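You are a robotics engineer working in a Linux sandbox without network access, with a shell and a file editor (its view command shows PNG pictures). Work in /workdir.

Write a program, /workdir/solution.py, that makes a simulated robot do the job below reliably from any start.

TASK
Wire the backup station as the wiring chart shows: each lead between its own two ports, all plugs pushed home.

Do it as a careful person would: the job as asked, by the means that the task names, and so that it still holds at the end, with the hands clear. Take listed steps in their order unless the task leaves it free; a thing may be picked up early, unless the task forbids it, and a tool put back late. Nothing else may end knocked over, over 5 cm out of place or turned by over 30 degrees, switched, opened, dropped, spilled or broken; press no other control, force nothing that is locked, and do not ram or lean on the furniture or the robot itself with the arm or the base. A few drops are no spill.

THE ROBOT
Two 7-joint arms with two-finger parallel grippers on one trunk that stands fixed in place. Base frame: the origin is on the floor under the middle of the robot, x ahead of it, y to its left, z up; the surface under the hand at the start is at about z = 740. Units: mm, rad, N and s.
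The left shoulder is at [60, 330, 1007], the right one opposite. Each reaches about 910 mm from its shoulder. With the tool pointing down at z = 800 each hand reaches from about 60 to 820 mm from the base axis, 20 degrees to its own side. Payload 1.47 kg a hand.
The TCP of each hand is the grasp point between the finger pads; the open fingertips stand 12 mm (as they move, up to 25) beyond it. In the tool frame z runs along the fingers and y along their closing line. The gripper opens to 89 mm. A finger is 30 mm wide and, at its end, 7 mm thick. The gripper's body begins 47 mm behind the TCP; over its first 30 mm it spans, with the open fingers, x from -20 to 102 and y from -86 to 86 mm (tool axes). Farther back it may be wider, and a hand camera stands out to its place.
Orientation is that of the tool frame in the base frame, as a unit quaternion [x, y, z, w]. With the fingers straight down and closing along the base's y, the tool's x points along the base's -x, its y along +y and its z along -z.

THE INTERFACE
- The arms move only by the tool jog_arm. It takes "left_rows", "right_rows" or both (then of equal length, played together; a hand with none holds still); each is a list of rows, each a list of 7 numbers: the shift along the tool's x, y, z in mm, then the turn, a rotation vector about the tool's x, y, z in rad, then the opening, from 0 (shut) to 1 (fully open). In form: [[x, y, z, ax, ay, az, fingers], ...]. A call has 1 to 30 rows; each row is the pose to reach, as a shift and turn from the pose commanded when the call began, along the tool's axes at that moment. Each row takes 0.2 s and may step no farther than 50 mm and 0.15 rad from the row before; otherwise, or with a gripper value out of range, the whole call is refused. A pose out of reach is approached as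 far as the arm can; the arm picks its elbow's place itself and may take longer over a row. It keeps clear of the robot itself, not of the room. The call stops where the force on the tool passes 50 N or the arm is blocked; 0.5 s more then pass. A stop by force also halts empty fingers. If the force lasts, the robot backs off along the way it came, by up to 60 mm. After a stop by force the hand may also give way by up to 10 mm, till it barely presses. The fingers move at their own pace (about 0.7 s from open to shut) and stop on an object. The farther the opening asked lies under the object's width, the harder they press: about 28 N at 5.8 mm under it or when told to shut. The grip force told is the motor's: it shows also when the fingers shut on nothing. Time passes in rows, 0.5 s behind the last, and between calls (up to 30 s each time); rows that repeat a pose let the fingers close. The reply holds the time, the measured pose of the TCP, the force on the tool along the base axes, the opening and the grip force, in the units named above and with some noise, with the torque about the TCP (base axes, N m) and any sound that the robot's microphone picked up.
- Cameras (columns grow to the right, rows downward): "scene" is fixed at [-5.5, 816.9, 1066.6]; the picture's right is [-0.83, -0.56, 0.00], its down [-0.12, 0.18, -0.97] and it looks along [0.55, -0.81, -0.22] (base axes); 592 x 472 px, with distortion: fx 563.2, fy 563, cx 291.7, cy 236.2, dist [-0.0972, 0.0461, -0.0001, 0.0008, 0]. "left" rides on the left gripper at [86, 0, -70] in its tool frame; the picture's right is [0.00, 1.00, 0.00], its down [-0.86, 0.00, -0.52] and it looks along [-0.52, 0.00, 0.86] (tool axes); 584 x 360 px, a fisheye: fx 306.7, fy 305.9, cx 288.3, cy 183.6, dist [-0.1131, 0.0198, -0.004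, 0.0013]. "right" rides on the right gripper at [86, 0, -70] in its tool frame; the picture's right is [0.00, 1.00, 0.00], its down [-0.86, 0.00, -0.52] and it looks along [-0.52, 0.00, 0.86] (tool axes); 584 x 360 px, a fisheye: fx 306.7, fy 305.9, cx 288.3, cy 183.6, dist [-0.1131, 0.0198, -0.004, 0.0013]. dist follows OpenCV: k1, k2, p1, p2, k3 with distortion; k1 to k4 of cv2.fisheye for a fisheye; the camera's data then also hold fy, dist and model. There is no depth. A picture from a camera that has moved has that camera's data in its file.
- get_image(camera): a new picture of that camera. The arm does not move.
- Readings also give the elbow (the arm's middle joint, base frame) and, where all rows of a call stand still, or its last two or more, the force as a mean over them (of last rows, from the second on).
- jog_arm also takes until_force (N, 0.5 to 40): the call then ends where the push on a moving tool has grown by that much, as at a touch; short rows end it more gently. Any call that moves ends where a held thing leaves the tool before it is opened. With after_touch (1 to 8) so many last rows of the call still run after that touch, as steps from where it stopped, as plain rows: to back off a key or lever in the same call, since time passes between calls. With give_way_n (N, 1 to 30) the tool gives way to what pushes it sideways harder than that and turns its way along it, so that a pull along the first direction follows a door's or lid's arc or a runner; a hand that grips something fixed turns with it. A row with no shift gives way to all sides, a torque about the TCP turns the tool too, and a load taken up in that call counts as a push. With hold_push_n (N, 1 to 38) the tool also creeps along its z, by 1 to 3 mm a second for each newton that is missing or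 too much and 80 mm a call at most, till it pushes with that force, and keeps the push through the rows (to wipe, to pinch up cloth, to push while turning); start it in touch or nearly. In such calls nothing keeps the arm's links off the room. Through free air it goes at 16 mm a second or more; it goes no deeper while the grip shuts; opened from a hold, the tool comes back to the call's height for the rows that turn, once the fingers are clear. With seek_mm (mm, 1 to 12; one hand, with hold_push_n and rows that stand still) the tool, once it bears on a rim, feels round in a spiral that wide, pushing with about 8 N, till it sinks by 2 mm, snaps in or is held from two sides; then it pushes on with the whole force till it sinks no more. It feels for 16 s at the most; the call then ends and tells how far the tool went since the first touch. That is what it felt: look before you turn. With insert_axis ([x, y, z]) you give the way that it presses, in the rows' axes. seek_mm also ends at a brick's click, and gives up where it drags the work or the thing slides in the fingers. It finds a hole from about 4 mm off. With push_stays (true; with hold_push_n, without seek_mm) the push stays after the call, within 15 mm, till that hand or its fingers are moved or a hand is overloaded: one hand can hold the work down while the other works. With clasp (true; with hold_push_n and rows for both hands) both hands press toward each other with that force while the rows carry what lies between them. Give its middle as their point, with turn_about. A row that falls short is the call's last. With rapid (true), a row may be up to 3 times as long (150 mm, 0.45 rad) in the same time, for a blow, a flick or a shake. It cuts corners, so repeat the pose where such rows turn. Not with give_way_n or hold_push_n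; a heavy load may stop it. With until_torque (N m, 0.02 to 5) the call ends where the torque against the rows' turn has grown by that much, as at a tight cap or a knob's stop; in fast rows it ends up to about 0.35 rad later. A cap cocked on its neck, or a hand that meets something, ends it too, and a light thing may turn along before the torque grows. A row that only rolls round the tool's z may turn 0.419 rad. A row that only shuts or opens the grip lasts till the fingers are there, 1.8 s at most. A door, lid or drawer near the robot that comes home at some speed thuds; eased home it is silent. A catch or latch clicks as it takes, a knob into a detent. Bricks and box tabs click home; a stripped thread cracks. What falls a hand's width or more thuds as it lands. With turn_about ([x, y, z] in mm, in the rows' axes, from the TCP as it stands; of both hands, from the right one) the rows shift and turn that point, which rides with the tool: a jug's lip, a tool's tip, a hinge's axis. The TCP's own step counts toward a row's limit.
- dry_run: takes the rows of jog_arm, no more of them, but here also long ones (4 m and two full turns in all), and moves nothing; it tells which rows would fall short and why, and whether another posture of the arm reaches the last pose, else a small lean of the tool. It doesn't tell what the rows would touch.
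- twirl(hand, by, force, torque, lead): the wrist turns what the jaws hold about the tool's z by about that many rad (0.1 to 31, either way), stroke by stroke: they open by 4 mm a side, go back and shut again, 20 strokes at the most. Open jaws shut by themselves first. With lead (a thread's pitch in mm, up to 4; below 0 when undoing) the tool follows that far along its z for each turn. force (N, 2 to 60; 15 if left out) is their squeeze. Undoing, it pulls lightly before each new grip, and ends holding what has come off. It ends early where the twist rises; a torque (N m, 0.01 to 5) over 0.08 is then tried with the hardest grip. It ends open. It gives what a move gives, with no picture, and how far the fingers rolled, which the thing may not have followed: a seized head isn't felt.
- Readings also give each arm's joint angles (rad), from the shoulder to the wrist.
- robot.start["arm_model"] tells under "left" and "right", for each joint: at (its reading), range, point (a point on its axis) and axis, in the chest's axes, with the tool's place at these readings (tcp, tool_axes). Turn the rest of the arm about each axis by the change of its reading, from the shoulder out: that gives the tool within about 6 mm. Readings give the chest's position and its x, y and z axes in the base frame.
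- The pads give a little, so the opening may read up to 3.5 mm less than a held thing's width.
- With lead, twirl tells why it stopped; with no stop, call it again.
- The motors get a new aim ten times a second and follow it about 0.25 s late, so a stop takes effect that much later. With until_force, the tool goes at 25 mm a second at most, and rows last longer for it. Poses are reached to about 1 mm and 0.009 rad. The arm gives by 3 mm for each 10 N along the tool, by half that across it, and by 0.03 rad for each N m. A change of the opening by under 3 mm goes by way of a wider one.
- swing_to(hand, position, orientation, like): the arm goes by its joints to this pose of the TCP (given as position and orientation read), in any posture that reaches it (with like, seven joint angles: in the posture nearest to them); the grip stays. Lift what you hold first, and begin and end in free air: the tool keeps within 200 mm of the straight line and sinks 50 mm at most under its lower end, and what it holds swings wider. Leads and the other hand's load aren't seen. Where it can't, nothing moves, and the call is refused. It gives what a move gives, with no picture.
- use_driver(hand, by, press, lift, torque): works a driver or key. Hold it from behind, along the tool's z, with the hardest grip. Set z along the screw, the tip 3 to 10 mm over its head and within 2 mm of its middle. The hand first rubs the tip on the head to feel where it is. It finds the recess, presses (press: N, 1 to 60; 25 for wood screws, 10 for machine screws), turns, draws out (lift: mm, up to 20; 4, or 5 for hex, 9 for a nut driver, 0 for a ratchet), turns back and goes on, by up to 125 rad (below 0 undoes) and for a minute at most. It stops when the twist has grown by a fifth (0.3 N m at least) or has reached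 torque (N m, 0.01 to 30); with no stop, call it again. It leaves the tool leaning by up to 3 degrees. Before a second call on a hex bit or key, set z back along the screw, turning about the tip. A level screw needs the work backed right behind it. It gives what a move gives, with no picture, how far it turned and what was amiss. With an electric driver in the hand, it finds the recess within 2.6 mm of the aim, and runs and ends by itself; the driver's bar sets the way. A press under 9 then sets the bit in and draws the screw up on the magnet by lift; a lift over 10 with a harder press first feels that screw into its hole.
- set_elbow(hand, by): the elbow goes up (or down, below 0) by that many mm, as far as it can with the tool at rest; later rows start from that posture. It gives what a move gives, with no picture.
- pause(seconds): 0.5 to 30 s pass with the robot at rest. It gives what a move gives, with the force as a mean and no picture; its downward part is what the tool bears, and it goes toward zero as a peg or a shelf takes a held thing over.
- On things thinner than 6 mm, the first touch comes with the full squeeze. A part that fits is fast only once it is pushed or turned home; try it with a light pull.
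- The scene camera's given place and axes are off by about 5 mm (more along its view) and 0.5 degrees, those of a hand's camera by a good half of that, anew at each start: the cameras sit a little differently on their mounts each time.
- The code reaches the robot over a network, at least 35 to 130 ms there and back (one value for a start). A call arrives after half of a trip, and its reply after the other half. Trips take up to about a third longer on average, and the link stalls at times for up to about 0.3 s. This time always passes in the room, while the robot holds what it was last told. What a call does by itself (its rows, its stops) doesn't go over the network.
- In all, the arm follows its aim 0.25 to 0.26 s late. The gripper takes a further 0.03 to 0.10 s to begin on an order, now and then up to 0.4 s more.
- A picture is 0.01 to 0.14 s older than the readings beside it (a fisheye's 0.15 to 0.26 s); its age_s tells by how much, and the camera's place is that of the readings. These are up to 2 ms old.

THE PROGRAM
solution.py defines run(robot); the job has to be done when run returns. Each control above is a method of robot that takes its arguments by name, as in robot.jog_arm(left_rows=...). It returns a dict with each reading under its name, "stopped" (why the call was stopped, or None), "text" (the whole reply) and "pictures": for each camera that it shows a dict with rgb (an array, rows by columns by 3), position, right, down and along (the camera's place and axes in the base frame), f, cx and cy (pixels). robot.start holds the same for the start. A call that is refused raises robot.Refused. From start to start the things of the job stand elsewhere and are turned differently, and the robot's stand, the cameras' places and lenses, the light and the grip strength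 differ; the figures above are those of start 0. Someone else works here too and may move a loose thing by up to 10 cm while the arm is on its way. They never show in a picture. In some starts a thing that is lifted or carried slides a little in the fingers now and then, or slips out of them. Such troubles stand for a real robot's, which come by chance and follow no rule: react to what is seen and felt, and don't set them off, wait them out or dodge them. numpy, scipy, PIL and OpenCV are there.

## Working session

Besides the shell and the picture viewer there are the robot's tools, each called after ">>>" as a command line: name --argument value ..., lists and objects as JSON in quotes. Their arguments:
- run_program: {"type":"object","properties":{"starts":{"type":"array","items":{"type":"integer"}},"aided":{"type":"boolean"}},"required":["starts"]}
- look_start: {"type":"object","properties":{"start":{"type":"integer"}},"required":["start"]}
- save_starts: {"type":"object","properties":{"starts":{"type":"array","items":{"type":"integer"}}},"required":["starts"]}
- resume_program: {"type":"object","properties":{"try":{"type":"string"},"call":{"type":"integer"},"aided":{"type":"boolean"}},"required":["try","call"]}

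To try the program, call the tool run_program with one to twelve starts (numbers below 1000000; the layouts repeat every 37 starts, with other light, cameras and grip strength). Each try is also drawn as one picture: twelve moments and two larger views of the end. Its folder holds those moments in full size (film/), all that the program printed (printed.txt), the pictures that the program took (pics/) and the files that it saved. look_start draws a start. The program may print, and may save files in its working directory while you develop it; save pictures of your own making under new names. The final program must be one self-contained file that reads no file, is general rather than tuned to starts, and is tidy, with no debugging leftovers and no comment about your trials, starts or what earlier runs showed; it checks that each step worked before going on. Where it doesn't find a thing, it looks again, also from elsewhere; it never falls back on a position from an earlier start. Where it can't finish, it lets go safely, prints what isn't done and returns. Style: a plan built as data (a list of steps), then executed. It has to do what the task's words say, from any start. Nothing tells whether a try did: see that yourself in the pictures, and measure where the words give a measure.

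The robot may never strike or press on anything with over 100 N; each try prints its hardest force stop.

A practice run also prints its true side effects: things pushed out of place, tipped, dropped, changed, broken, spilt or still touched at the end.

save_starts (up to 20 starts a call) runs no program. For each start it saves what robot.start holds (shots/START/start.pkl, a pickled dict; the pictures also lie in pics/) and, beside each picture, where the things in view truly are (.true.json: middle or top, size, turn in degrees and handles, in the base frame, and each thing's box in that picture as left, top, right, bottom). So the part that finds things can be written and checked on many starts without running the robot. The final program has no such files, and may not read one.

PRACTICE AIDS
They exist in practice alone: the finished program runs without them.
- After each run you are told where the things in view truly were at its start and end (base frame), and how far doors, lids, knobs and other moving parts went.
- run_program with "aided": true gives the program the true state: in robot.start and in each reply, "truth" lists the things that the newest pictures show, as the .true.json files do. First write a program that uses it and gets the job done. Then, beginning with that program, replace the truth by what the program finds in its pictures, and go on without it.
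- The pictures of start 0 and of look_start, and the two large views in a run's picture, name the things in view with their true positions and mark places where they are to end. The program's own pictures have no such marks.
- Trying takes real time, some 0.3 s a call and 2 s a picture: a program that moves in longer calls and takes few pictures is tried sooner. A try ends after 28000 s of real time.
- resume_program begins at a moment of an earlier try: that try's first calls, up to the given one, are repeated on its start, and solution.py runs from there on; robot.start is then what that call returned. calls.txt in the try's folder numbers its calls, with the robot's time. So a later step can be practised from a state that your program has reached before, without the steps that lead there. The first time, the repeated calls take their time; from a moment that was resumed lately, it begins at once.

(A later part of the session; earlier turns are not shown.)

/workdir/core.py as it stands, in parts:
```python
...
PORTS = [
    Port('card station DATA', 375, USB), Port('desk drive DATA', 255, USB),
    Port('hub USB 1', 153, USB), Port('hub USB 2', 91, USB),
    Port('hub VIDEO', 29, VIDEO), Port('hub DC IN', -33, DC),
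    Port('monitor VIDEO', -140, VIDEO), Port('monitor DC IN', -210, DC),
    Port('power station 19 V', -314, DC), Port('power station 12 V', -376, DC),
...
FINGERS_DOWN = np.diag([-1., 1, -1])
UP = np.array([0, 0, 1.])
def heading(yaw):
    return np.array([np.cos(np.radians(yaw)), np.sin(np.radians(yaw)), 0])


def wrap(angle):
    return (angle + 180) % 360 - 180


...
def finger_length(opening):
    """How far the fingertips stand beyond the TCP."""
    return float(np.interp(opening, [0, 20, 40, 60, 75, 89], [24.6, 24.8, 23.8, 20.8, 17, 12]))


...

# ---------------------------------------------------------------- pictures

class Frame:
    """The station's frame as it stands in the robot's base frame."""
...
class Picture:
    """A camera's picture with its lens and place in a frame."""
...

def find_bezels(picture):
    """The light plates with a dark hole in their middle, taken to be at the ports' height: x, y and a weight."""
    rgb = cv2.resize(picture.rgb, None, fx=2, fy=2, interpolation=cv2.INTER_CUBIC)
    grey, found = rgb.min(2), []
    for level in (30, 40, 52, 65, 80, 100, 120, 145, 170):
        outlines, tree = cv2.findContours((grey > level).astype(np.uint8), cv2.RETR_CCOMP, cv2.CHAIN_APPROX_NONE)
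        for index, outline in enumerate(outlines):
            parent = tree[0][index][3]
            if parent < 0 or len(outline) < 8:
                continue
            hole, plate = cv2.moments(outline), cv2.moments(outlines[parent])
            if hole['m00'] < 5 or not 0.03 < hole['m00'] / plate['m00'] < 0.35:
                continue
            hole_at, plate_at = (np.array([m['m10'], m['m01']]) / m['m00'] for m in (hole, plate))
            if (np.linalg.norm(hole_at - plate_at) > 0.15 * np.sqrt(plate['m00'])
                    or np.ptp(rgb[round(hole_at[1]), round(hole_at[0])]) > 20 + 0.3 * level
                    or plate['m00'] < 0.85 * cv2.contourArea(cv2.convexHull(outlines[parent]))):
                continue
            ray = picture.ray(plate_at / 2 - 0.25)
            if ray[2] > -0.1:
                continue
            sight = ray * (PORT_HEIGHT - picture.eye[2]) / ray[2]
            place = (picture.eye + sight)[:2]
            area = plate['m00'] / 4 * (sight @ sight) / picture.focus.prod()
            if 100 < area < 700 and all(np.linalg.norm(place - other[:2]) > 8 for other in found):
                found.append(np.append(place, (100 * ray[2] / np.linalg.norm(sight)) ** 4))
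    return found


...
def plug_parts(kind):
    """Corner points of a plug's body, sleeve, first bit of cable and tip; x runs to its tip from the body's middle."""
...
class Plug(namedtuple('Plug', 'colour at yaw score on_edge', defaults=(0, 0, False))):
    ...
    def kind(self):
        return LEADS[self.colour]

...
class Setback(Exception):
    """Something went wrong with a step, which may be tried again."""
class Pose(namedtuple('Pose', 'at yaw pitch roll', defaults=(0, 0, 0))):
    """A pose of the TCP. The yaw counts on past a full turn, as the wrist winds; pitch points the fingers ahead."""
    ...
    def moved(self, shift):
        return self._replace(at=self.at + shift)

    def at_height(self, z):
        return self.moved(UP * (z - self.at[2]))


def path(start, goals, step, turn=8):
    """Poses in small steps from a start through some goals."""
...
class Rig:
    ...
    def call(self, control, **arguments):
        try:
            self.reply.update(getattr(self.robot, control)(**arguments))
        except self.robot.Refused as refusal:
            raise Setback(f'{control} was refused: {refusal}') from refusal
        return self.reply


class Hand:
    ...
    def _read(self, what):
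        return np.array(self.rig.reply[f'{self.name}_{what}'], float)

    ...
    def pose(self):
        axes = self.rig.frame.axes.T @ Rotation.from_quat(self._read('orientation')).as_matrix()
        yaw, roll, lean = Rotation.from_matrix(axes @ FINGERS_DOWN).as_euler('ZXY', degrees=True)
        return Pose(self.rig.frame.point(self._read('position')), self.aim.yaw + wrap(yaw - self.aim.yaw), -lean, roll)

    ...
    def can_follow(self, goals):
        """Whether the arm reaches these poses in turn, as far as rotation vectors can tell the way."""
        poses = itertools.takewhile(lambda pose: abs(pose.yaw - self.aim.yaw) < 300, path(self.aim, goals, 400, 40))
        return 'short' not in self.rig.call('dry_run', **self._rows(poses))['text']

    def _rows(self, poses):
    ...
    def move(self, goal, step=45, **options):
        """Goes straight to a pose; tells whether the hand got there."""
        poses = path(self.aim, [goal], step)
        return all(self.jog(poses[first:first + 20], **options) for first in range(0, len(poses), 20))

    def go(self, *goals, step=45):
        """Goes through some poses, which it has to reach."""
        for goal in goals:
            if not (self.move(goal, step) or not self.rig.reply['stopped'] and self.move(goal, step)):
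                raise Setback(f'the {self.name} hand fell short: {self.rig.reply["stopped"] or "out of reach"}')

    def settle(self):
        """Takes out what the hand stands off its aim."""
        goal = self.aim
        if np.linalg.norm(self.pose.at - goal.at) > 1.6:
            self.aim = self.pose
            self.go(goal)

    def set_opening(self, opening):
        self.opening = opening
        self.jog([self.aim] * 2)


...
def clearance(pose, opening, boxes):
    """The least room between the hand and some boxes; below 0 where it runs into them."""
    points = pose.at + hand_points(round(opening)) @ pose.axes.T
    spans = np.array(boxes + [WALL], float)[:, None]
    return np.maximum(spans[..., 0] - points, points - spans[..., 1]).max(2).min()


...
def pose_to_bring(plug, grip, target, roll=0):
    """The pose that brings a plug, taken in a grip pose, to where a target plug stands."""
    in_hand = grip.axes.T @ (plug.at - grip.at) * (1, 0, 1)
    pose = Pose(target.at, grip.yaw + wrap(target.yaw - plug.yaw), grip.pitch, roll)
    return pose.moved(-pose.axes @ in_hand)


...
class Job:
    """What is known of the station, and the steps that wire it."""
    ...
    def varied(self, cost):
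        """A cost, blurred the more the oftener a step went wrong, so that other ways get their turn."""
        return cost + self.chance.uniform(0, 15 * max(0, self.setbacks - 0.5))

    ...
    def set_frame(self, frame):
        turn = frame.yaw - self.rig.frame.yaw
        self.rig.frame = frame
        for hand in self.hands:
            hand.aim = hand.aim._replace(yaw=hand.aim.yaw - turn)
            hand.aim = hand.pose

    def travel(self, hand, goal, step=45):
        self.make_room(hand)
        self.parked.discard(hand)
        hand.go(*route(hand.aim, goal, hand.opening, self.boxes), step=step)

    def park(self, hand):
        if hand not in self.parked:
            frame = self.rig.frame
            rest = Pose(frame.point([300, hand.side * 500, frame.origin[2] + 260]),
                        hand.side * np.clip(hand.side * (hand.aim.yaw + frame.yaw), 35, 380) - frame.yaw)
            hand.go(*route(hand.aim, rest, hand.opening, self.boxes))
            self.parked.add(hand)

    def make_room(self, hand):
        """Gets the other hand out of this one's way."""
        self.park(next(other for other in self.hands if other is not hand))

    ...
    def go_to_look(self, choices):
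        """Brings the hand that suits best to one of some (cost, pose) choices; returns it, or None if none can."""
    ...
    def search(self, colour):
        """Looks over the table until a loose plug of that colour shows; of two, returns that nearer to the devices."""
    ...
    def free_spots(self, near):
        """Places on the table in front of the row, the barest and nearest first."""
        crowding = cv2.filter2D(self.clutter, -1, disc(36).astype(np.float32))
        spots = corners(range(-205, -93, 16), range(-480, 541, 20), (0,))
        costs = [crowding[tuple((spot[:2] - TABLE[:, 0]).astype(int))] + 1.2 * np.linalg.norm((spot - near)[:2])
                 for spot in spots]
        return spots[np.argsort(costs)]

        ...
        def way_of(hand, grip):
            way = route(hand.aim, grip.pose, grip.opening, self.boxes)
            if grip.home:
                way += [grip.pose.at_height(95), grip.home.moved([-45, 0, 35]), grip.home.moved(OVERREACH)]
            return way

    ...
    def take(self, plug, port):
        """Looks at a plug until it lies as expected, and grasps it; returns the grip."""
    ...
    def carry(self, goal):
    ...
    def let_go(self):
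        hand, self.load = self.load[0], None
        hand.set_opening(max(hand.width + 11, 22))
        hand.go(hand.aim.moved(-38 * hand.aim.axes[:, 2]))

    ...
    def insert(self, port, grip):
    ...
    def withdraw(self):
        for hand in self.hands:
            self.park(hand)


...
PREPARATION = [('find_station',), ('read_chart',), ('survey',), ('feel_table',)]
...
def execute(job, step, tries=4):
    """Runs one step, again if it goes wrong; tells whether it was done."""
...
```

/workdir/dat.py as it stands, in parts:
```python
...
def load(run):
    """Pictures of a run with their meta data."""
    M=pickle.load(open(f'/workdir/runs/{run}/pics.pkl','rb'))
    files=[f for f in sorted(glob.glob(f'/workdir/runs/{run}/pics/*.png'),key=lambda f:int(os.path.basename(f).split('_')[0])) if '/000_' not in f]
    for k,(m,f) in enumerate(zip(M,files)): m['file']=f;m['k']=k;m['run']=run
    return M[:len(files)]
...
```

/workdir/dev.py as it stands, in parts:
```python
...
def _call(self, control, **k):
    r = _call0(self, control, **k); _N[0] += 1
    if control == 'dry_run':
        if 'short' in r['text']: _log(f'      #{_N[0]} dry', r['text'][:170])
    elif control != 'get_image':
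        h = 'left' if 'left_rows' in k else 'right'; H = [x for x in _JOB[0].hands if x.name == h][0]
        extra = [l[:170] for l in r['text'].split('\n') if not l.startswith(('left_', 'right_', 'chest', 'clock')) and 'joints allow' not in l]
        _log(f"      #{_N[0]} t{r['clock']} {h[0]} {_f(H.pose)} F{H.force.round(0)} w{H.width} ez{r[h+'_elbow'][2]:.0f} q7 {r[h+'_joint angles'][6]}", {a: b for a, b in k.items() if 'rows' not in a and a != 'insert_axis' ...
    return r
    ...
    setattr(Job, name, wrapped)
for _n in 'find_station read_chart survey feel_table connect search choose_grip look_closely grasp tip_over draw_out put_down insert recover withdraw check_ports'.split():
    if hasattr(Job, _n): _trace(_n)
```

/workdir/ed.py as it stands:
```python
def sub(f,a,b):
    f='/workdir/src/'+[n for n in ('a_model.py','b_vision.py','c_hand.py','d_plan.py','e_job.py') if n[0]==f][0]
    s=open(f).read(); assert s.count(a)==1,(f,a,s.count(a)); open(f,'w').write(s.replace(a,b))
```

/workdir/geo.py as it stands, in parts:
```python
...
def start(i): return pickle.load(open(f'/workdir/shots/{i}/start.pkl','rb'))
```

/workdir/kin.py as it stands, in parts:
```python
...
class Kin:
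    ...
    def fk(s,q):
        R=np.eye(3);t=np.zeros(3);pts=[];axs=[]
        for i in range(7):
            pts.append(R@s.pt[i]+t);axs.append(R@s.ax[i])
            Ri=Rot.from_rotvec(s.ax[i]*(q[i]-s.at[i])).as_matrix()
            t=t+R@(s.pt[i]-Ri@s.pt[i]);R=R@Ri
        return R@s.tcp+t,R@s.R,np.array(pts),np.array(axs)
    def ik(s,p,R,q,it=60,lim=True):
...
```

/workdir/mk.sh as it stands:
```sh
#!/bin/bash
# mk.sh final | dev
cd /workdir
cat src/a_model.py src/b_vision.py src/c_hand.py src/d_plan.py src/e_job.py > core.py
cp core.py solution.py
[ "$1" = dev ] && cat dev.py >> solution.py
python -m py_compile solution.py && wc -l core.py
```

```bash
cd /workdir && cat > t12.py <<'E'
import core as C, numpy as np, pickle
src=open('core.py').read().replace("or np.ptp(rgb[round(hole_at[1]), round(hole_at[0])]) > 20 + 0.3 * level","")
ns={};exec(src,ns)
out=[]
for s in range(40):
    st=pickle.load(open(f'shots/{s}/start.pkl','rb'))
    a=b=0
    for n,d in st['pictures'].items():
        p=C.Picture(d,C.Frame());a+=len(ns['find_bezels'](p));b+=len(C.find_bezels(p))
    out.append((a,b))
print(out)
E
python t12.py; grep -n "dry" runs/010_start13/log.txt | cut -c1-220 | head -30; grep -c dry runs/010*/log.txt
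```

```text
[(26, 26), (28, 28), (27, 27), (24, 24), (25, 25), (23, 23), (18, 18), (22, 21), (23, 23), (29, 29), (26, 26), (21, 21), (18, 18), (22, 22), (23, 23), (13, 13), (23, 23), (25, 25), (21, 21), (26, 26), (27, 27), (25, 25), (27, 27), (18, 18), (23, 23), (24, 24), (26, 26), (28, 28), (20, 20), (15, 15), (28, 28), (25, 24), (24, 24), (25, 25), (26, 26), (25, 25), (14, 14), (19, 19), (32, 32), (20, 20)]
109:      #77 dry right hand would fall short: row 6, 7 (row 6: joint 1, 7 at its end (1 is at the shoulder); short by 59.0 mm and 0.436 rad; another posture of the arm reaches the last po
110:      #78 dry right hand would fall short: row 6, 7 (row 6: joint 1, 7 at its end (1 is at the shoulder); short by 57.0 mm and 0.401 rad; another posture of the arm reaches the last po
111:      #79 dry right hand would fall short: row 6, 7 (row 6: joint 1, 7 at its end (1 is at the shoulder); short by 62.0 mm and 0.454 rad; another posture of the arm reaches the last po
112:      #80 dry right hand would fall short: row 5, 6, 7 (row 5: joint 1, 7 at its end (1 is at the shoulder); short by 9.0 mm and 0.07 rad; another posture of the arm reaches the last p
113:      #81 dry right hand would fall short: row 6, 7 (row 6: joint 1, 7 at its end (1 is at the shoulder); short by 24.0 mm and 0.175 rad; another posture of the arm reaches the last po
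114:      #82 dry right hand would fall short: row 5, 6, 7 (row 5: joint 1, 7 at its end (1 is at the shoulder); short by 7.0 mm and 0.052 rad; another posture of the arm reaches the last 
115:      #83 dry right hand would fall short: row 6, 7 (row 6: joint 1, 7 at its end (1 is at the shoulder); short by 55.0 mm and 0.384 rad; another posture of the arm reaches the last po
116:      #84 dry right hand would fall short: row 6, 7 (row 6: joint 1, 7 at its end (1 is at the shoulder); short by 27.0 mm and 0.209 rad; another posture of the arm reaches the last po
117:      #85 dry right hand would fall short: row 5, 6, 7 (row 5: joint 1, 7 at its end (1 is at the shoulder); short by 11.0 mm and 0.07 rad; another posture of the arm reaches the last 
118:      #86 dry right hand would fall short: row 6, 7 (row 6: joint 1, 7 at its end (1 is at the shoulder); short by 31.0 mm and 0.244 rad; another posture of the arm reaches the last po
119:      #87 dry right hand would fall short: row 6, 7, 8 (row 6: joint 1, 7 at its end (1 is at the shoulder); short by 48.0 mm and 0.349 rad; another posture of the arm reaches the last
181:      #132 dry right hand would fall short: row 5, 6 (row 5: joint 1, 7 at its end (1 is at the shoulder); short by 20.0 mm and 0.14 rad; another posture of the arm reaches the last pos
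202:      #147 dry right hand would fall short: row 9, 10 (row 9: joint 1, 7 at its end (1 is at the shoulder); short by 34.0 mm and 0.349 rad; another posture of the arm reaches the last p
203:      #148 dry right hand would fall short: row 9, 10 (row 9: joint 1, 7 at its end (1 is at the shoulder); short by 40.0 mm and 0.401 rad; another posture of the arm reaches the last p
204:      #149 dry right hand would fall short: row 9, 10 (row 9: joint 1, 7 at its end (1 is at the shoulder); short by 32.0 mm and 0.332 rad; another posture of the arm reaches the last p
205:      #150 dry right hand would fall short: row 9, 10 (row 9: joint 1, 7 at its end (1 is at the shoulder); short by 27.0 mm and 0.297 rad; another posture of the arm reaches the last p
214:      #156 dry right hand would fall short: row 5, 6 (row 5: joint 1, 7 at its end (1 is at the shoulder); short by 38.0 mm and 0.384 rad; another posture of the arm reaches the last po
215:      #157 dry right hand would fall short: row 5, 6 (row 5: joint 1, 7 at its end (1 is at the shoulder); short by 43.0 mm and 0.419 rad; another posture of the arm reaches the last po
216:      #158 dry right hand would fall short: row 5, 6 (row 5: joint 1, 7 at its end (1 is at the shoulder); short by 34.0 mm and 0.349 rad; another posture of the arm reaches the last po
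217:      #159 dry right hand would fall short: row 5, 6 (row 5: joint 1, 7 at its end (1 is at the shoulder); short by 31.0 mm and 0.332 rad; another posture of the arm reaches the last po
235:      #173 dry right hand would fall short: row 6, 7 (row 6: joint 1, 7 at its end (1 is at the shoulder); short by 9.0 mm and 0.279 rad; another posture of the arm reaches the last pos
236:      #174 dry right hand would fall short: row 6, 7 (row 6: joint 1, 7 at its end (1 is at the shoulder); short by 10.0 mm and 0.314 rad; another posture of the arm reaches the last po
237:      #175 dry right hand would fall short: row 6, 7 (row 6: joint 1, 7 at its end (1 is at the shoulder); short by 9.0 mm and 0.279 rad; another posture of the arm reaches the last pos
238:      #176 dry right hand would fall short: row 6, 7 (row 6: joint 1, 7 at its end (1 is at the shoulder); short by 7.0 mm and 0.262 rad; another posture of the arm reaches the last pos
261:      #189 dry right hand would fall short: row 5, 6 (row 5: joint 1, 7 at its end (1 is at the shoulder); short by 48.0 mm and 0.384 rad; another posture of the arm reaches the last po
262:      #190 dry right hand would fall short: row 5, 6 (row 5: joint 1, 7 at its end (1 is at the shoulder); short by 50.0 mm and 0.419 rad; another posture of the arm reaches the last po
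263:      #191 dry right hand would fall short: row 5, 6 (row 5: joint 1, 7 at its end (1 is at the shoulder); short by 39.0 mm and 0.332 rad; another posture of the arm reaches the last po
264:      #192 dry right hand would fall short: row 5, 6 (row 5: joint 1, 7 at its end (1 is at the shoulder); short by 40.0 mm and 0.332 rad; another posture of the arm reaches the last po
286:      #210 dry right hand would fall short: row 6, 7 (row 6: joint 1, 7 at its end (1 is at the shoulder); short by 39.0 mm and 0.332 rad; another posture of the arm reaches the last po
287:      #211 dry right hand would fall short: row 6, 7 (row 6: joint 1, 7 at its end (1 is at the shoulder); short by 46.0 mm and 0.384 rad; another posture of the arm reaches the last po
runs/010_start12/log.txt:0
runs/010_start13/log.txt:67
runs/010_start15/log.txt:8
runs/010_start16/log.txt:0
runs/010_start19/log.txt:0
runs/010_start20/log.txt:0
runs/010_start21/log.txt:21
runs/010_start24/log.txt:134
runs/010_start26/log.txt:0
runs/010_start33/log.txt:0
runs/010_start4/log.txt:0
runs/010_start7/log.txt:10
```

```bash
cd /workdir && grep -h "dry" runs/010*/log.txt | sed -E 's/.*dry //; s/[0-9]+\.[0-9]+/X/g; s/[0-9]+ mm/N mm/g; s/[Rr]ows? [0-9, to]+/row /g' | cut -c1-200 | sort | uniq -c | sort -rn | head -30; python - <<'E'
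import pickle,numpy as np
st=pickle.load(open('/workdir/shots/0/start.pkl','rb'))
for h in ('left','right'): print(h,np.round(st['arm_model'][h]['range'],2).tolist())
for s in range(0,40,3):
    st=pickle.load(open(f'/workdir/shots/{s}/start.pkl','rb'));print(s,st['left_joint angles'],st['right_joint angles'])
E
```

```text
    140 right hand would fall short: row (row : joint 1, 7 at its end (1 is at the shoulder); short by X mm and X rad; another posture of the arm reaches the last po
     15 right hand would fall short: row (row : joint 1, 7 at its end (1 is at the shoulder); short by X mm and X rad; another posture of the arm reaches the last p
     15 left hand would fall short: row (row : the arm is stretched; short by X mm and X rad; another posture of the arm reaches the last pose)
     10 right hand would fall short: row (row : joint 1, 7 at its end (1 is at the shoulder); short by X mm and X rad; another posture of the arm reaches the last
     10 left hand would fall short: row (row : joint 1 at its end (1 is at the shoulder); short by X mm and X rad; another posture of the arm reaches the last pose)
      9 left hand would fall short: row (row : joint 1, 7 at its end (1 is at the shoulder); short by X mm and X rad; another posture of the arm reaches the last pose)
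      8 right hand would fall short: row (row : joint 1, 7 at its end (1 is at the shoulder); short by X mm and X rad; another posture of the arm reaches the last 
      7 right hand would fall short: row (row : joint 1, 7 at its end (1 is at the shoulder); short by X mm and X rad; another posture of the arm reaches the last pos
      4 left hand would fall short: row (row : joint 6 at its end (1 is at the shoulder); short by X mm and X rad; another posture of the arm reaches the last pose)
      4 left hand would fall short: row (row : joint 1, 7 at its end (1 is at the shoulder); short by X mm and X rad; another posture of the arm reaches the last po
      4 left hand would fall short: row (row : joint 1, 7 at its end (1 is at the shoulder); short by X mm and X rad; another posture of the arm reaches the last 
      3 left hand would fall short: row (row : joint 1, 3, 7 at its end (1 is at the shoulder); short by X mm and X rad; another posture of the arm reaches the last 
      2 left hand would fall short: row (row : joint 1, 7 at its end (1 is at the shoulder); short by X mm and X rad; another posture of the arm reaches the last p
      1 right hand would fall short: row (row : the arm is stretched; short by X mm and X rad; no clear posture reaches the last pose from here; it does with the 
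      1 right hand would fall short: row (row : joint 3, 7 at its end (1 is at the shoulder); short by X mm and X rad; another posture of the arm reaches the last pose)
      1 right hand would fall short: row (row : joint 1, 7 at its end (1 is at the shoulder); short by X mm and X rad; another posture of the arm reaches the last pose
      1 right hand would fall short: row (row : joint 1 at its end (1 is at the shoulder); short by X mm and X rad; another posture of the arm reaches the last pose)
      1 left hand would fall short: row (row : joint 7 at its end (1 is at the shoulder); short by X mm and X rad; another posture of the arm reaches the last pose)
      1 left hand would fall short: row (row : joint 3, 7 at its end (1 is at the shoulder); short by X mm and X rad; another posture of the arm reaches the last pose)
      1 left hand would fall short: row (row : joint 3, 7 at its end (1 is at the shoulder); short by X mm and X rad; another posture of the arm reaches the last pos
      1 left hand would fall short: row (row : joint 1, 7 at its end (1 is at the shoulder); short by X mm and X rad; another posture of the arm reaches the last pos
      1 left hand would fall short: row (row : joint 1 at its end (1 is at the shoulder); short by X mm and X rad; another posture of the arm reaches the last pos
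left [[-3.05, 3.05], [-2.02, 2.06], [-3.05, 3.05], [-0.05, 3.16], [-3.05, 3.05], [-1.66, 3.11], [-3.05, 3.05]]
right [[-3.05, 3.05], [-2.02, 2.06], [-3.05, 3.05], [-0.05, 3.16], [-3.05, 3.05], [-1.66, 3.11], [-3.05, 3.05]]
0 [0.684, -0.291, -0.258, 2.128, -0.077, 1.297, -2.684] [1.506, -0.38, -0.901, 2.016, -0.302, 1.375, -2.44]
3 [0.6, -0.515, -0.283, 2.182, -0.138, 1.457, -2.773] [1.456, -0.309, -0.892, 2.098, -0.253, 1.251, -2.475]
6 [0.649, -0.387, -0.267, 2.108, -0.101, 1.408, -2.723] [1.442, -0.482, -0.829, 2.004, -0.351, 1.482, -2.436]
9 [0.906, -0.559, -0.508, 2.231, -0.264, 1.417, -2.635] [0.482, 0.061, 0.154, 1.794, -0.01, 1.285, -2.505]
12 [-1.077, -0.499, 0.337, 2.032, 0.159, 1.585, 2.365] [0.742, 0.326, 0.077, 1.468, -0.024, 1.347, -2.32]
15 [1.04, -0.579, -0.555, 2.023, -0.293, 1.625, -2.595] [1.033, -0.195, -0.524, 2.086, -0.103, 1.227, -2.588]
18 [1.361, -0.867, -0.871, 2.241, -0.623, 1.553, -2.423] [0.773, -0.239, -0.105, 1.873, -0.024, 1.506, -2.468]
21 [0.922, -0.154, -0.396, 1.948, -0.061, 1.337, -2.599] [1.457, -0.454, -0.84, 1.986, -0.335, 1.477, -2.438]
24 [1.058, -0.387, -0.374, 1.983, -0.138, 1.522, -2.426] [1.374, -0.602, -0.796, 2.128, -0.419, 1.471, -2.423]
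27 [0.92, -0.583, -0.745, 2.281, -0.394, 1.332, -2.78] [0.524, -0.106, -0.007, 1.918, -0.002, 1.33, -2.625]
30 [0.922, -0.36, -0.271, 2.094, -0.096, 1.395, -2.457] [1.435, -0.524, -0.853, 2.124, -0.394, 1.395, -2.416]
33 [1.201, -0.567, -0.485, 2.047, -0.255, 1.607, -2.368] [0.785, -0.246, -0.115, 1.962, -0.028, 1.424, -2.463]
36 [0.817, -0.234, -0.136, 2.018, -0.033, 1.356, -2.45] [1.381, -0.607, -0.817, 2.175, -0.435, 1.426, -2.412]
39 [1.134, -0.756, -0.616, 2.142, -0.408, 1.649, -2.517] [0.126, 0.262, 0.456, 1.527, -0.117, 1.379, -2.552]
```

```bash
cd /workdir && python - <<'E'
from ed import sub
# 1: table by two touches
sub('e','''    def feel_table(self):
        """Finds the table's height by a light touch on a bare spot."""
        near = next(hand.aim.at for hand in self.hands if hand not in self.parked)
        hand = self.go_to_look((rank, Pose(spot + UP * 95)) for rank, spot in enumerate(self.free_spots(near)[:30]))
        if not hand:
            raise Setback('no hand reaches a bare spot')
        hand.opening = 30
        hand.go(hand.aim.at_height(60))
        if all(hand.move(hand.aim.at_height(z), step, until_force=4) for z, step in ((32, 5), (18, 1.2), (0, 2))):
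            raise Setback('the table was not felt')
        error = hand.pose.at[2] - finger_length(hand.opening)
        hand.go(hand.aim.at_height(95))
        self.set_frame(Frame(self.rig.frame.origin + UP * error, self.rig.frame.yaw))
''','''    def touch_table(self, spots):
        """The point at which the fingertips meet the table, on one of the first of some spots."""
        hand = self.go_to_look((rank, Pose(spot + UP * 95)) for rank, spot in enumerate(spots[:30]))
        if not hand:
            raise Setback('no hand reaches a bare spot')
        hand.opening = 30
        hand.go(hand.aim.at_height(60))
        if all(hand.move(hand.aim.at_height(z), step, until_force=4) for z, step in ((32, 5), (18, 1.2), (0, 2))):
            raise Setback('the table was not felt')
        point = hand.pose.at - UP * finger_length(hand.opening)
        hand.go(hand.aim.at_height(95))
        return point

    def feel_table(self):
        """Finds the table's height by light touches on bare spots, until the two lowest agree."""
        spots, heights = self.free_spots(next(hand.aim.at for hand in self.hands if hand not in self.parked)), []
        while len(heights) < 2 or len(heights) < 4 and heights[1] - heights[0] > 0.8:
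            point = self.touch_table(spots)
            spots, heights = spots[np.linalg.norm(spots - point, axis=1) > 35], sorted(heights + [point[2]])
        self.set_frame(Frame(self.rig.frame.origin + UP * np.mean(heights[:2]), self.rig.frame.yaw))
''')
# 2: lift before dragging
sub('e','''        goal = hand.aim.moved(laid.at - plug.at + UP)
''','''        hand.go(hand.aim.moved(UP * 3.5))
        goal = hand.aim.moved(laid.at - plug.at)
''')
# 4: shoulder
sub('c','''    def can_follow(self, goals):
        """Whether the arm reaches these poses in turn, as far as rotation vectors can tell the way."""
        poses = itertools.takewhile(lambda pose: abs(pose.yaw - self.aim.yaw) < 300, path(self.aim, goals, 400, 40))
        return 'short' not in self.rig.call('dry_run', **self._rows(poses))['text']
''','''    def hindrance(self, goals):
        """What keeps the arm from reaching these poses in turn, as far as rotation vectors can tell the way."""
        poses = itertools.takewhile(lambda pose: abs(pose.yaw - self.aim.yaw) < 300, path(self.aim, goals, 400, 40))
        return self.rig.call('dry_run', **self._rows(poses))['text'].partition('short')[2]

    def swing_shoulder(self):
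        """Changes to the shoulder's other posture, half a turn from this one; the hand comes back to its pose."""
        joints = self._read('joint angles')
        half_turn = np.pi * np.sign(joints[0])
        joints[:3] = joints[0] - half_turn, -joints[1], np.clip(joints[2] + half_turn, -3, 3)
        self.rig.call('swing_to', hand=self.name, position=self._read('position').tolist(),
                      orientation=self._read('orientation').tolist(), like=joints.tolist())
        self.aim = self.pose
''')
sub('e','''    def cheapest(self, options, way_of):
        """Of (cost, hand, choice) options, the cheapest whose way its arm can follow; None if there is none."""
        for _, hand, choice in sorted(options, key=lambda o: self.varied(o[0]) + 8 * (o[1] in self.parked))[:24]:
            self.make_room(hand)
            if hand.can_follow(way_of(hand, choice)):
                return hand, choice
        return None, None
''','''    def free_shoulder(self, hand):
        """Swings a shoulder that has wound up back, well away from the devices."""
        with contextlib.suppress(Setback):
            self.travel(hand, hand.aim._replace(at=np.array([min(hand.aim.at[0], -200), hand.aim.at[1], 260])))
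            hand.swing_shoulder()

    def cheapest(self, options, way_of):
        """Of (cost, hand, choice) options, the cheapest whose way its arm can follow; None if there is none."""
        may_swing = set() if self.load else set(self.hands)
        for _, hand, choice in sorted(options, key=lambda o: self.varied(o[0]) + 8 * (o[1] in self.parked))[:24]:
            self.make_room(hand)
            hindrance = hand.hindrance(way_of(hand, choice))
            if 'joint 1' in hindrance and hand in may_swing:
                may_swing.remove(hand)
                self.free_shoulder(hand)
                hindrance = hand.hindrance(way_of(hand, choice))
            if not hindrance:
                return hand, choice
        return None, None
''')
sub('a','import functools\n','import contextlib\nimport functools\n')
E
sed -i "s/h = 'left' if 'left_rows' in k else 'right';/h = k.get('hand') or ('left' if 'left_rows' in k else 'right');/; s/q7 {r\[h+'_joint angles'\]\[6\]}\"/q7 {','.join(f'{q:.1f}' for q in r[h+'_joint angles'])}\"/; s/tip_over draw_out/tip_over turn_flat free_shoulder touch_table draw_out/" dev.py; grep -n "q7" dev.py; python --version; ./mk.sh dev
cat > t13.py <<'E'
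import core as C, numpy as np
from kin import Kin
from geo import start
from scipy.spatial.transform import Rotation as Rot
np.set_printoptions(precision=1,suppress=True,linewidth=170)
st=start(0);rg=np.random.default_rng(0)
K={h:Kin(st,h) for h in('left','right')}
def best(h,p,R):
    k=K[h];S=[]
    for i in range(14):
        q0=np.array([rg.uniform(-1,2),rg.uniform(-1,1),rg.uniform(-1.5,1.5),2,rg.uniform(-1,1),rg.uniform(-.5,1.5),rg.choice([-2.5,-1,0.5])])
        q,ok=k.ik(np.array(p),R,q0,30)
        if ok and k.fk(q)[2][3][2]>1120 and abs(q[4])<2 and q[6]<1.5: S.append(q)
    if not len(S): return '   -  '
    S=np.array(S);m=np.minimum(S-k.rng[:,0],k.rng[:,1]-S)[:,3:].min(1)
    return f'{len(S):2d}/{m.max():.1f}'
for p in ((400,50,900),(480,50,900),(480,180,900),(480,-100,900)):
    print(p)
    for h in (-40,-20,0,25):
        o=''
        for e in (45,60,75):
            A=C.Pose(np.zeros(3),h,8+e).axes;B=C.Pose(np.zeros(3),h,e-90).axes
            o+=f' | e{e} A {best("left",p,A)} B {best("right",p,B)} {best("right",p,B@Rot.from_euler("z",90,degrees=True).as_matrix())}'
        print('  ',h,o)
E
python t13.py
```

```text
30:        _log(f"      #{_N[0]} t{r['clock']} {h[0]} {_f(H.pose)} F{H.force.round(0)} w{H.width} ez{r[h+'_elbow'][2]:.0f} q7 {','.join(f'{q:.1f}' for q in r[h+'_joint angles'])}", {a: b for a, b in k.items() if 'rows' not in a and a != 'insert_axis'} or '', *extra)
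Python 3.13.15
1208 core.py
(400, 50, 900)
   -40  | e45 A  3/0.3 B 12/1.3 11/1.4 | e60 A  4/0.3 B 11/1.3 11/1.3 | e75 A    -   B 12/1.2 13/1.3
   -20  | e45 A  7/0.3 B  7/1.2 10/1.6 | e60 A  1/0.2 B 10/1.1 13/1.5 | e75 A  3/0.3 B  9/1.3  8/1.4
   0  | e45 A 11/0.5 B  6/0.8  9/1.3 | e60 A  1/0.5 B 10/1.1  9/1.6 | e75 A  4/0.5 B  7/1.3 12/1.5
   25  | e45 A 12/0.8 B  6/0.5  9/1.0 | e60 A  8/0.8 B  7/0.8  8/1.4 | e75 A  2/0.8 B  6/0.9 11/1.5
(480, 50, 900)
   -40  | e45 A  6/0.5 B 12/1.4 10/1.6 | e60 A  4/0.4 B 11/1.4 12/1.6 | e75 A  1/0.0 B 12/1.5 13/1.5
   -20  | e45 A  3/0.4 B  7/0.9  9/1.2 | e60 A  5/0.4 B  8/1.2 12/1.4 | e75 A  3/0.4 B 10/1.2 10/1.6
   0  | e45 A  7/0.7 B    -      -   | e60 A  4/0.7 B  8/0.7  9/1.2 | e75 A  1/0.7 B  7/0.9 11/1.5
   25  | e45 A 11/0.9 B    -      -   | e60 A  7/0.9 B  7/0.4  7/0.9 | e75 A  7/0.9 B  5/0.6 10/1.4
(480, 180, 900)
   -40  | e45 A  6/0.4 B  8/1.1  9/1.1 | e60 A  3/0.2 B  8/1.2 11/1.2 | e75 A    -   B 10/1.2 13/1.2
   -20  | e45 A  1/0.1 B    -      -   | e60 A  2/0.3 B    -      -   | e75 A    -   B  8/1.0  9/1.0
   0  | e45 A  2/0.3 B    -      -   | e60 A  2/0.2 B    -      -   | e75 A    -   B    -      -  
   25  | e45 A 10/0.6 B    -      -   | e60 A  7/0.6 B    -      -   | e75 A  4/0.6 B    -      -  
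(480, -100, 900)
   -40  | e45 A  7/0.9 B 10/1.2 11/1.4 | e60 A  5/0.7 B 10/1.3 13/1.3 | e75 A  3/0.4 B 12/1.2 11/1.3
   -20  | e45 A 10/1.1 B 11/1.0 12/1.5 | e60 A    -   B 10/1.0 11/1.5 | e75 A    -   B 12/1.2 10/1.3
   0  | e45 A 12/1.1 B  9/0.6  8/1.2 | e60 A  6/1.1 B  5/0.8 13/1.5 | e75 A  5/1.1 B 12/1.0 12/1.3
   25  | e45 A 11/1.4 B  3/0.4 14/1.1 | e60 A  9/1.4 B  7/0.6 13/1.5 | e75 A  7/1.4 B  5/0.6 13/1.4
```

```bash
cd /workdir && python - <<'E'
from ed import sub
sub('b','''    @property
    def parts(self):
        aside = heading(self.yaw + 90)
        axes = np.array([heading(self.yaw), UP, aside] if self.on_edge else [heading(self.yaw), aside, UP])
        lift = UP * self.on_edge * (self.kind.width - self.kind.height) / 2
        return [self.at + lift + points @ axes for points in plug_parts(self.kind)]
''','''    @property
    def rise(self):
        """How much higher its middle stands than if it lay flat."""
        return self.on_edge * (self.kind.width - self.kind.height) / 2

    @property
    def parts(self):
        aside = heading(self.yaw + 90)
        axes = np.array([heading(self.yaw), UP, aside] if self.on_edge else [heading(self.yaw), aside, UP])
        return [self.at + UP * self.rise + points @ axes for points in plug_parts(self.kind)]
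''')
sub('c','''    def at_height(self, z):
        return self.moved(UP * (z - self.at[2]))
''','''    def at_height(self, z):
        return self.moved(UP * (z - self.at[2]))

    def drawn_back(self, distance):
        return self.moved(-distance * self.axes[:, 2])

    def with_axes(self, axes):
        yaw, roll, lean = Rotation.from_matrix(axes @ FINGERS_DOWN).as_euler('ZXY', degrees=True)
        return Pose(self.at, self.yaw + wrap(yaw - self.yaw), -lean, roll)

    def spun(self, angle):
        return self.with_axes(self.axes @ Rotation.from_euler('z', angle, degrees=True).as_matrix())
''')
sub('c','''        yaw, roll, lean = Rotation.from_matrix(axes @ FINGERS_DOWN).as_euler('ZXY', degrees=True)
        return Pose(self.rig.frame.point(self._read('position')), self.aim.yaw + wrap(yaw - self.aim.yaw), -lean, roll)
''','''        return Pose(self.rig.frame.point(self._read('position')), self.aim.yaw).with_axes(axes)
''')
sub('d','''def grips(hands''','''def pose_at_tip(plug, grip, held):
    """The pose in which the other hand, from ahead, takes the tip of a plug that was taken in a grip and is held so."""
    ahead = plug.at + UP * plug.rise + (plug.kind.length / 2 + 2.5) * heading(plug.yaw)
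    in_hand = grip.axes.T @ (ahead - grip.at) * (1, 0, 1)
    return Pose(held.at + held.axes @ in_hand, wrap(held.yaw), held.pitch - grip.pitch - 90).drawn_back(finger_length(5))


def grips(hands''')
sub('e','''    def make_room(self, hand):
        """Gets the other hand out of this one's way."""
        self.park(next(other for other in self.hands if other is not hand))
''','''    def other(self, hand):
        return next(other for other in self.hands if other is not hand)
''')
sub('e','''        self.make_room(hand)
        self.parked.discard(hand)''','''        self.park(self.other(hand))
        self.parked.discard(hand)''')
sub('e','''            self.make_room(hand)
            hindrance''','''            self.park(self.other(hand))
            hindrance''')
sub('e','''grip.pose.moved(off)) > 6:''','''grip.pose.moved(off)) > 6 + 2 * plug.rise:''')
sub('e','''        self.load = hand, plug._replace(yaw=hand.pose.yaw - grip.turn), hand.pose
''','''        if grip.turn % 180 == 0 and not plug.kind.round:
            plug = plug._replace(on_edge=abs(hand.width - plug.kind.height) < 1.5)
        self.load = hand, plug._replace(yaw=hand.pose.yaw - grip.turn), hand.pose
''')
sub('e','''        if grip.turn % 180 == 0 and not plug.kind.round and abs(width - plug.kind.height) < 1.5:
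            self.tip_over()
            raise Setback(f'the {plug.colour} plug stood on its edge')
        if not (-2.5 < excess < 1.6 if grip.turn == 0 else -15 < excess < 4):
''','''        if not (-2.5 < excess + 2 * plug.rise < 1.6 if grip.turn == 0 else -15 < excess < 4):
''')
sub('e','''        hand.go(hand.aim.moved(-38 * hand.aim.axes[:, 2]))

    def tip_over(self):
        """Leans a plug that is held on its edge over, so that it falls flat."""
        hand, plug, taken = self.load
        leaning = [pose_to_bring(plug, taken, plug._replace(at=plug.at + UP * 12), roll) for roll in (45, -45)]
        options = [(hand.strain(pose), hand, pose) for pose in leaning if clearance(pose, 22, self.boxes) > 5]
        _, pose = self.cheapest(options, lambda _, pose: [pose])
        if pose:
            hand.go(taken.moved(UP * 12), pose, step=10)
        self.let_go()
''','''        hand.go(hand.aim.drawn_back(38))

    def hold_out(self, home):
        """Holds the plug out, tip up, where the other hand reaches it; returns that hand's pose at the tip."""
        hand, plug, taken = self.load
        frame, options = self.rig.frame, []
        for x, y, turn in itertools.product((390, 430, 470), range(-120, 121, 60), (0, 20, 35)):
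            pose = Pose(frame.point([x, y, frame.origin[2] + 160]), home.yaw - hand.side * turn, taken.pitch + 45)
            strain = hand.strain(pose) + self.other(hand).strain(pose_at_tip(plug, taken, pose).drawn_back(60))
            if strain < np.inf and pose.at[0] < -130:
                options.append((strain + abs(turn - 20) / 3 + np.linalg.norm(pose.at - home.at) / 20, hand, pose))
        _, pose = self.cheapest(options, lambda _, pose: [hand.aim.at_height(160), pose])
        if not pose:
            raise Setback(f'the hands can not meet to turn the {plug.colour} plug')
        self.carry(pose)
        hand.settle()
        return pose_at_tip(plug, taken, hand.pose)

    def turn_flat(self, home):
        """Has the other hand give a plug that is held on its edge a quarter turn between the opened fingers."""
        hand, plug, taken = self.load
        helper, at_tip = self.other(hand), self.hold_out(home)
        self.parked.discard(helper)
        helper.opening = 22
        try:
            helper.go(at_tip.drawn_back(60), at_tip)
            helper.settle()
            helper.set_opening(0)
            if helper.width > 2:
                hand.set_opening(plug.kind.width + 16)
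                helper.go(*[at_tip.spun(-helper.side * angle) for angle in (15, 30, 45, 60, 75, 90)])
        finally:
            hand.set_opening(0)
            helper.set_opening(26)
            helper.move(helper.aim.drawn_back(60))
            self.park(helper)
        if abs(hand.width - plug.kind.width) > 2:
            raise Setback(f'the {plug.colour} plug was not turned flat')
        self.load = hand, plug._replace(at=plug.at + UP * plug.rise, on_edge=False), taken
''')
sub('e','''            if grip.home:
                self.insert(port, grip)
                return
''','''            if grip.home:
                if self.load[1].on_edge:
                    self.turn_flat(grip.home)
                self.insert(port, grip)
                return
''')
E
grep -n make_room src/*; sed -i 's/tip_over turn_flat/hold_out turn_flat/' dev.py; ./mk.sh dev; cat >> solution.py <<'E'

def run(robot):
    job = Job(robot)
    for step in PREPARATION: execute(job, step)
    port = PORTS[2]
    job.setbacks = 0
    grip = job.take(job.search('yellow'), port)
    print(grip.home)
    hand, plug, taken = job.load
    try:
        job.turn_flat(grip.home)
    except Setback as e: print(e)
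    print(hand.width)
    robot.get_image(camera='scene')
    job.load = hand, plug, taken
    try:
        job.turn_flat(grip.home)
    except Setback as e: print(e)
    print(hand.width)
    job.load = hand, plug, taken
    job.insert(port, grip)
    print(job.filled)
    job.free_shoulder(hand)
    job.free_shoulder(hand)
    job.withdraw()
E
python -c "
import core as C,numpy as np
p=C.Pose(np.zeros(3),-20,-45)
for a in (15,45,90): print(p.spun(a))
"
```

```text
1256 core.py
Pose(at=array([0., 0., 0.]), yaw=np.float64(-30.728583121609063), pitch=np.float64(-44.00702719563629), roll=np.float64(-10.545290589499558))
Pose(at=array([0., 0., 0.]), yaw=np.float64(-55.264389682754654), pitch=np.float64(-35.264389682754654), roll=np.float64(-30.000000000000004))
Pose(at=array([0., 0., 0.]), yaw=np.float64(-109.99999999999997), pitch=np.float64(-0.0), roll=np.float64(-45.00000000000001))
```

>>> run_program --starts '[12]' --aided true

```text
start 12: the program ran to its end; ended at 172 s after 91 calls; force stops 0; side effects: none; picture: runs/012_start12/film.png
truly, at the start (base frame, mm): blue lead middle [443.0, 523.0, 742.0]; blue plug middle [318.0, 589.0, 745.0], turned 51.0 degrees; blue plug middle [352.0, 631.0, 745.0], turned 51.0 degrees; yellow lead middle [254.0, 434.0, 740.0]; yellow plug middle [195.0, 562.0, 745.0], turned 14.0 degrees; yellow plug middle [248.0, 575.0, 745.0], turned 14.0 degrees; white lead middle [535.0, 347.0, 743.0]; white plug middle [442.0, 454.0, 745.0], turned 30.0 degrees; white plug middle [488.0, 481.0, 746.0], turned 30.0 degrees; red lead middle [715.0, 145.0, 742.0]; red plug middle [627.0, 254.0, 746.0], turned 34.0 degrees; red plug middle [669.0, 278.0, 746.0], turned 20.0 degrees; black lead middle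 [598.0, 148.0, 742.0]; black plug middle [487.0, 242.0, 746.0], turned 42.0 degrees; black plug middle [534.0, 271.0, 746.0], turned 36.0 degrees
truly, at the end (base frame, mm): blue lead middle [443.0, 523.0, 742.0]; blue plug middle [318.0, 589.0, 745.0], turned 51.0 degrees; blue plug middle [352.0, 631.0, 745.0], turned 51.0 degrees; yellow lead middle [360.0, 394.0, 698.0]; yellow plug middle [481.0, 555.0, 776.0], turned 135.0 degrees; white lead middle [535.0, 347.0, 743.0]; white plug middle [442.0, 454.0, 745.0], turned 30.0 degrees; white plug middle [488.0, 481.0, 746.0], turned 30.0 degrees; red lead middle [715.0, 145.0, 742.0]; red plug middle [627.0, 254.0, 746.0], turned 34.0 degrees; red plug middle [669.0, 278.0, 746.0], turned 20.0 degrees; black lead middle [598.0, 148.0, 742.0]; black plug middle [487.0, 242.0, 746.0], turned 42.0 degrees; black plug middle [534.0, 271.0, 746.0], turned 36.0 degrees
Pose(at=array([-23.9514929 , 153.        ,  57.94624462]), yaw=0, pitch=8, roll=0)
the yellow plug was not turned flat
11.0
17.2
{Port(name='hub USB 1', y=153, kind=Kind(width=17, height=11, length=30, tip=11, tip_width=12, tip_height=4.6, round=False))}
```

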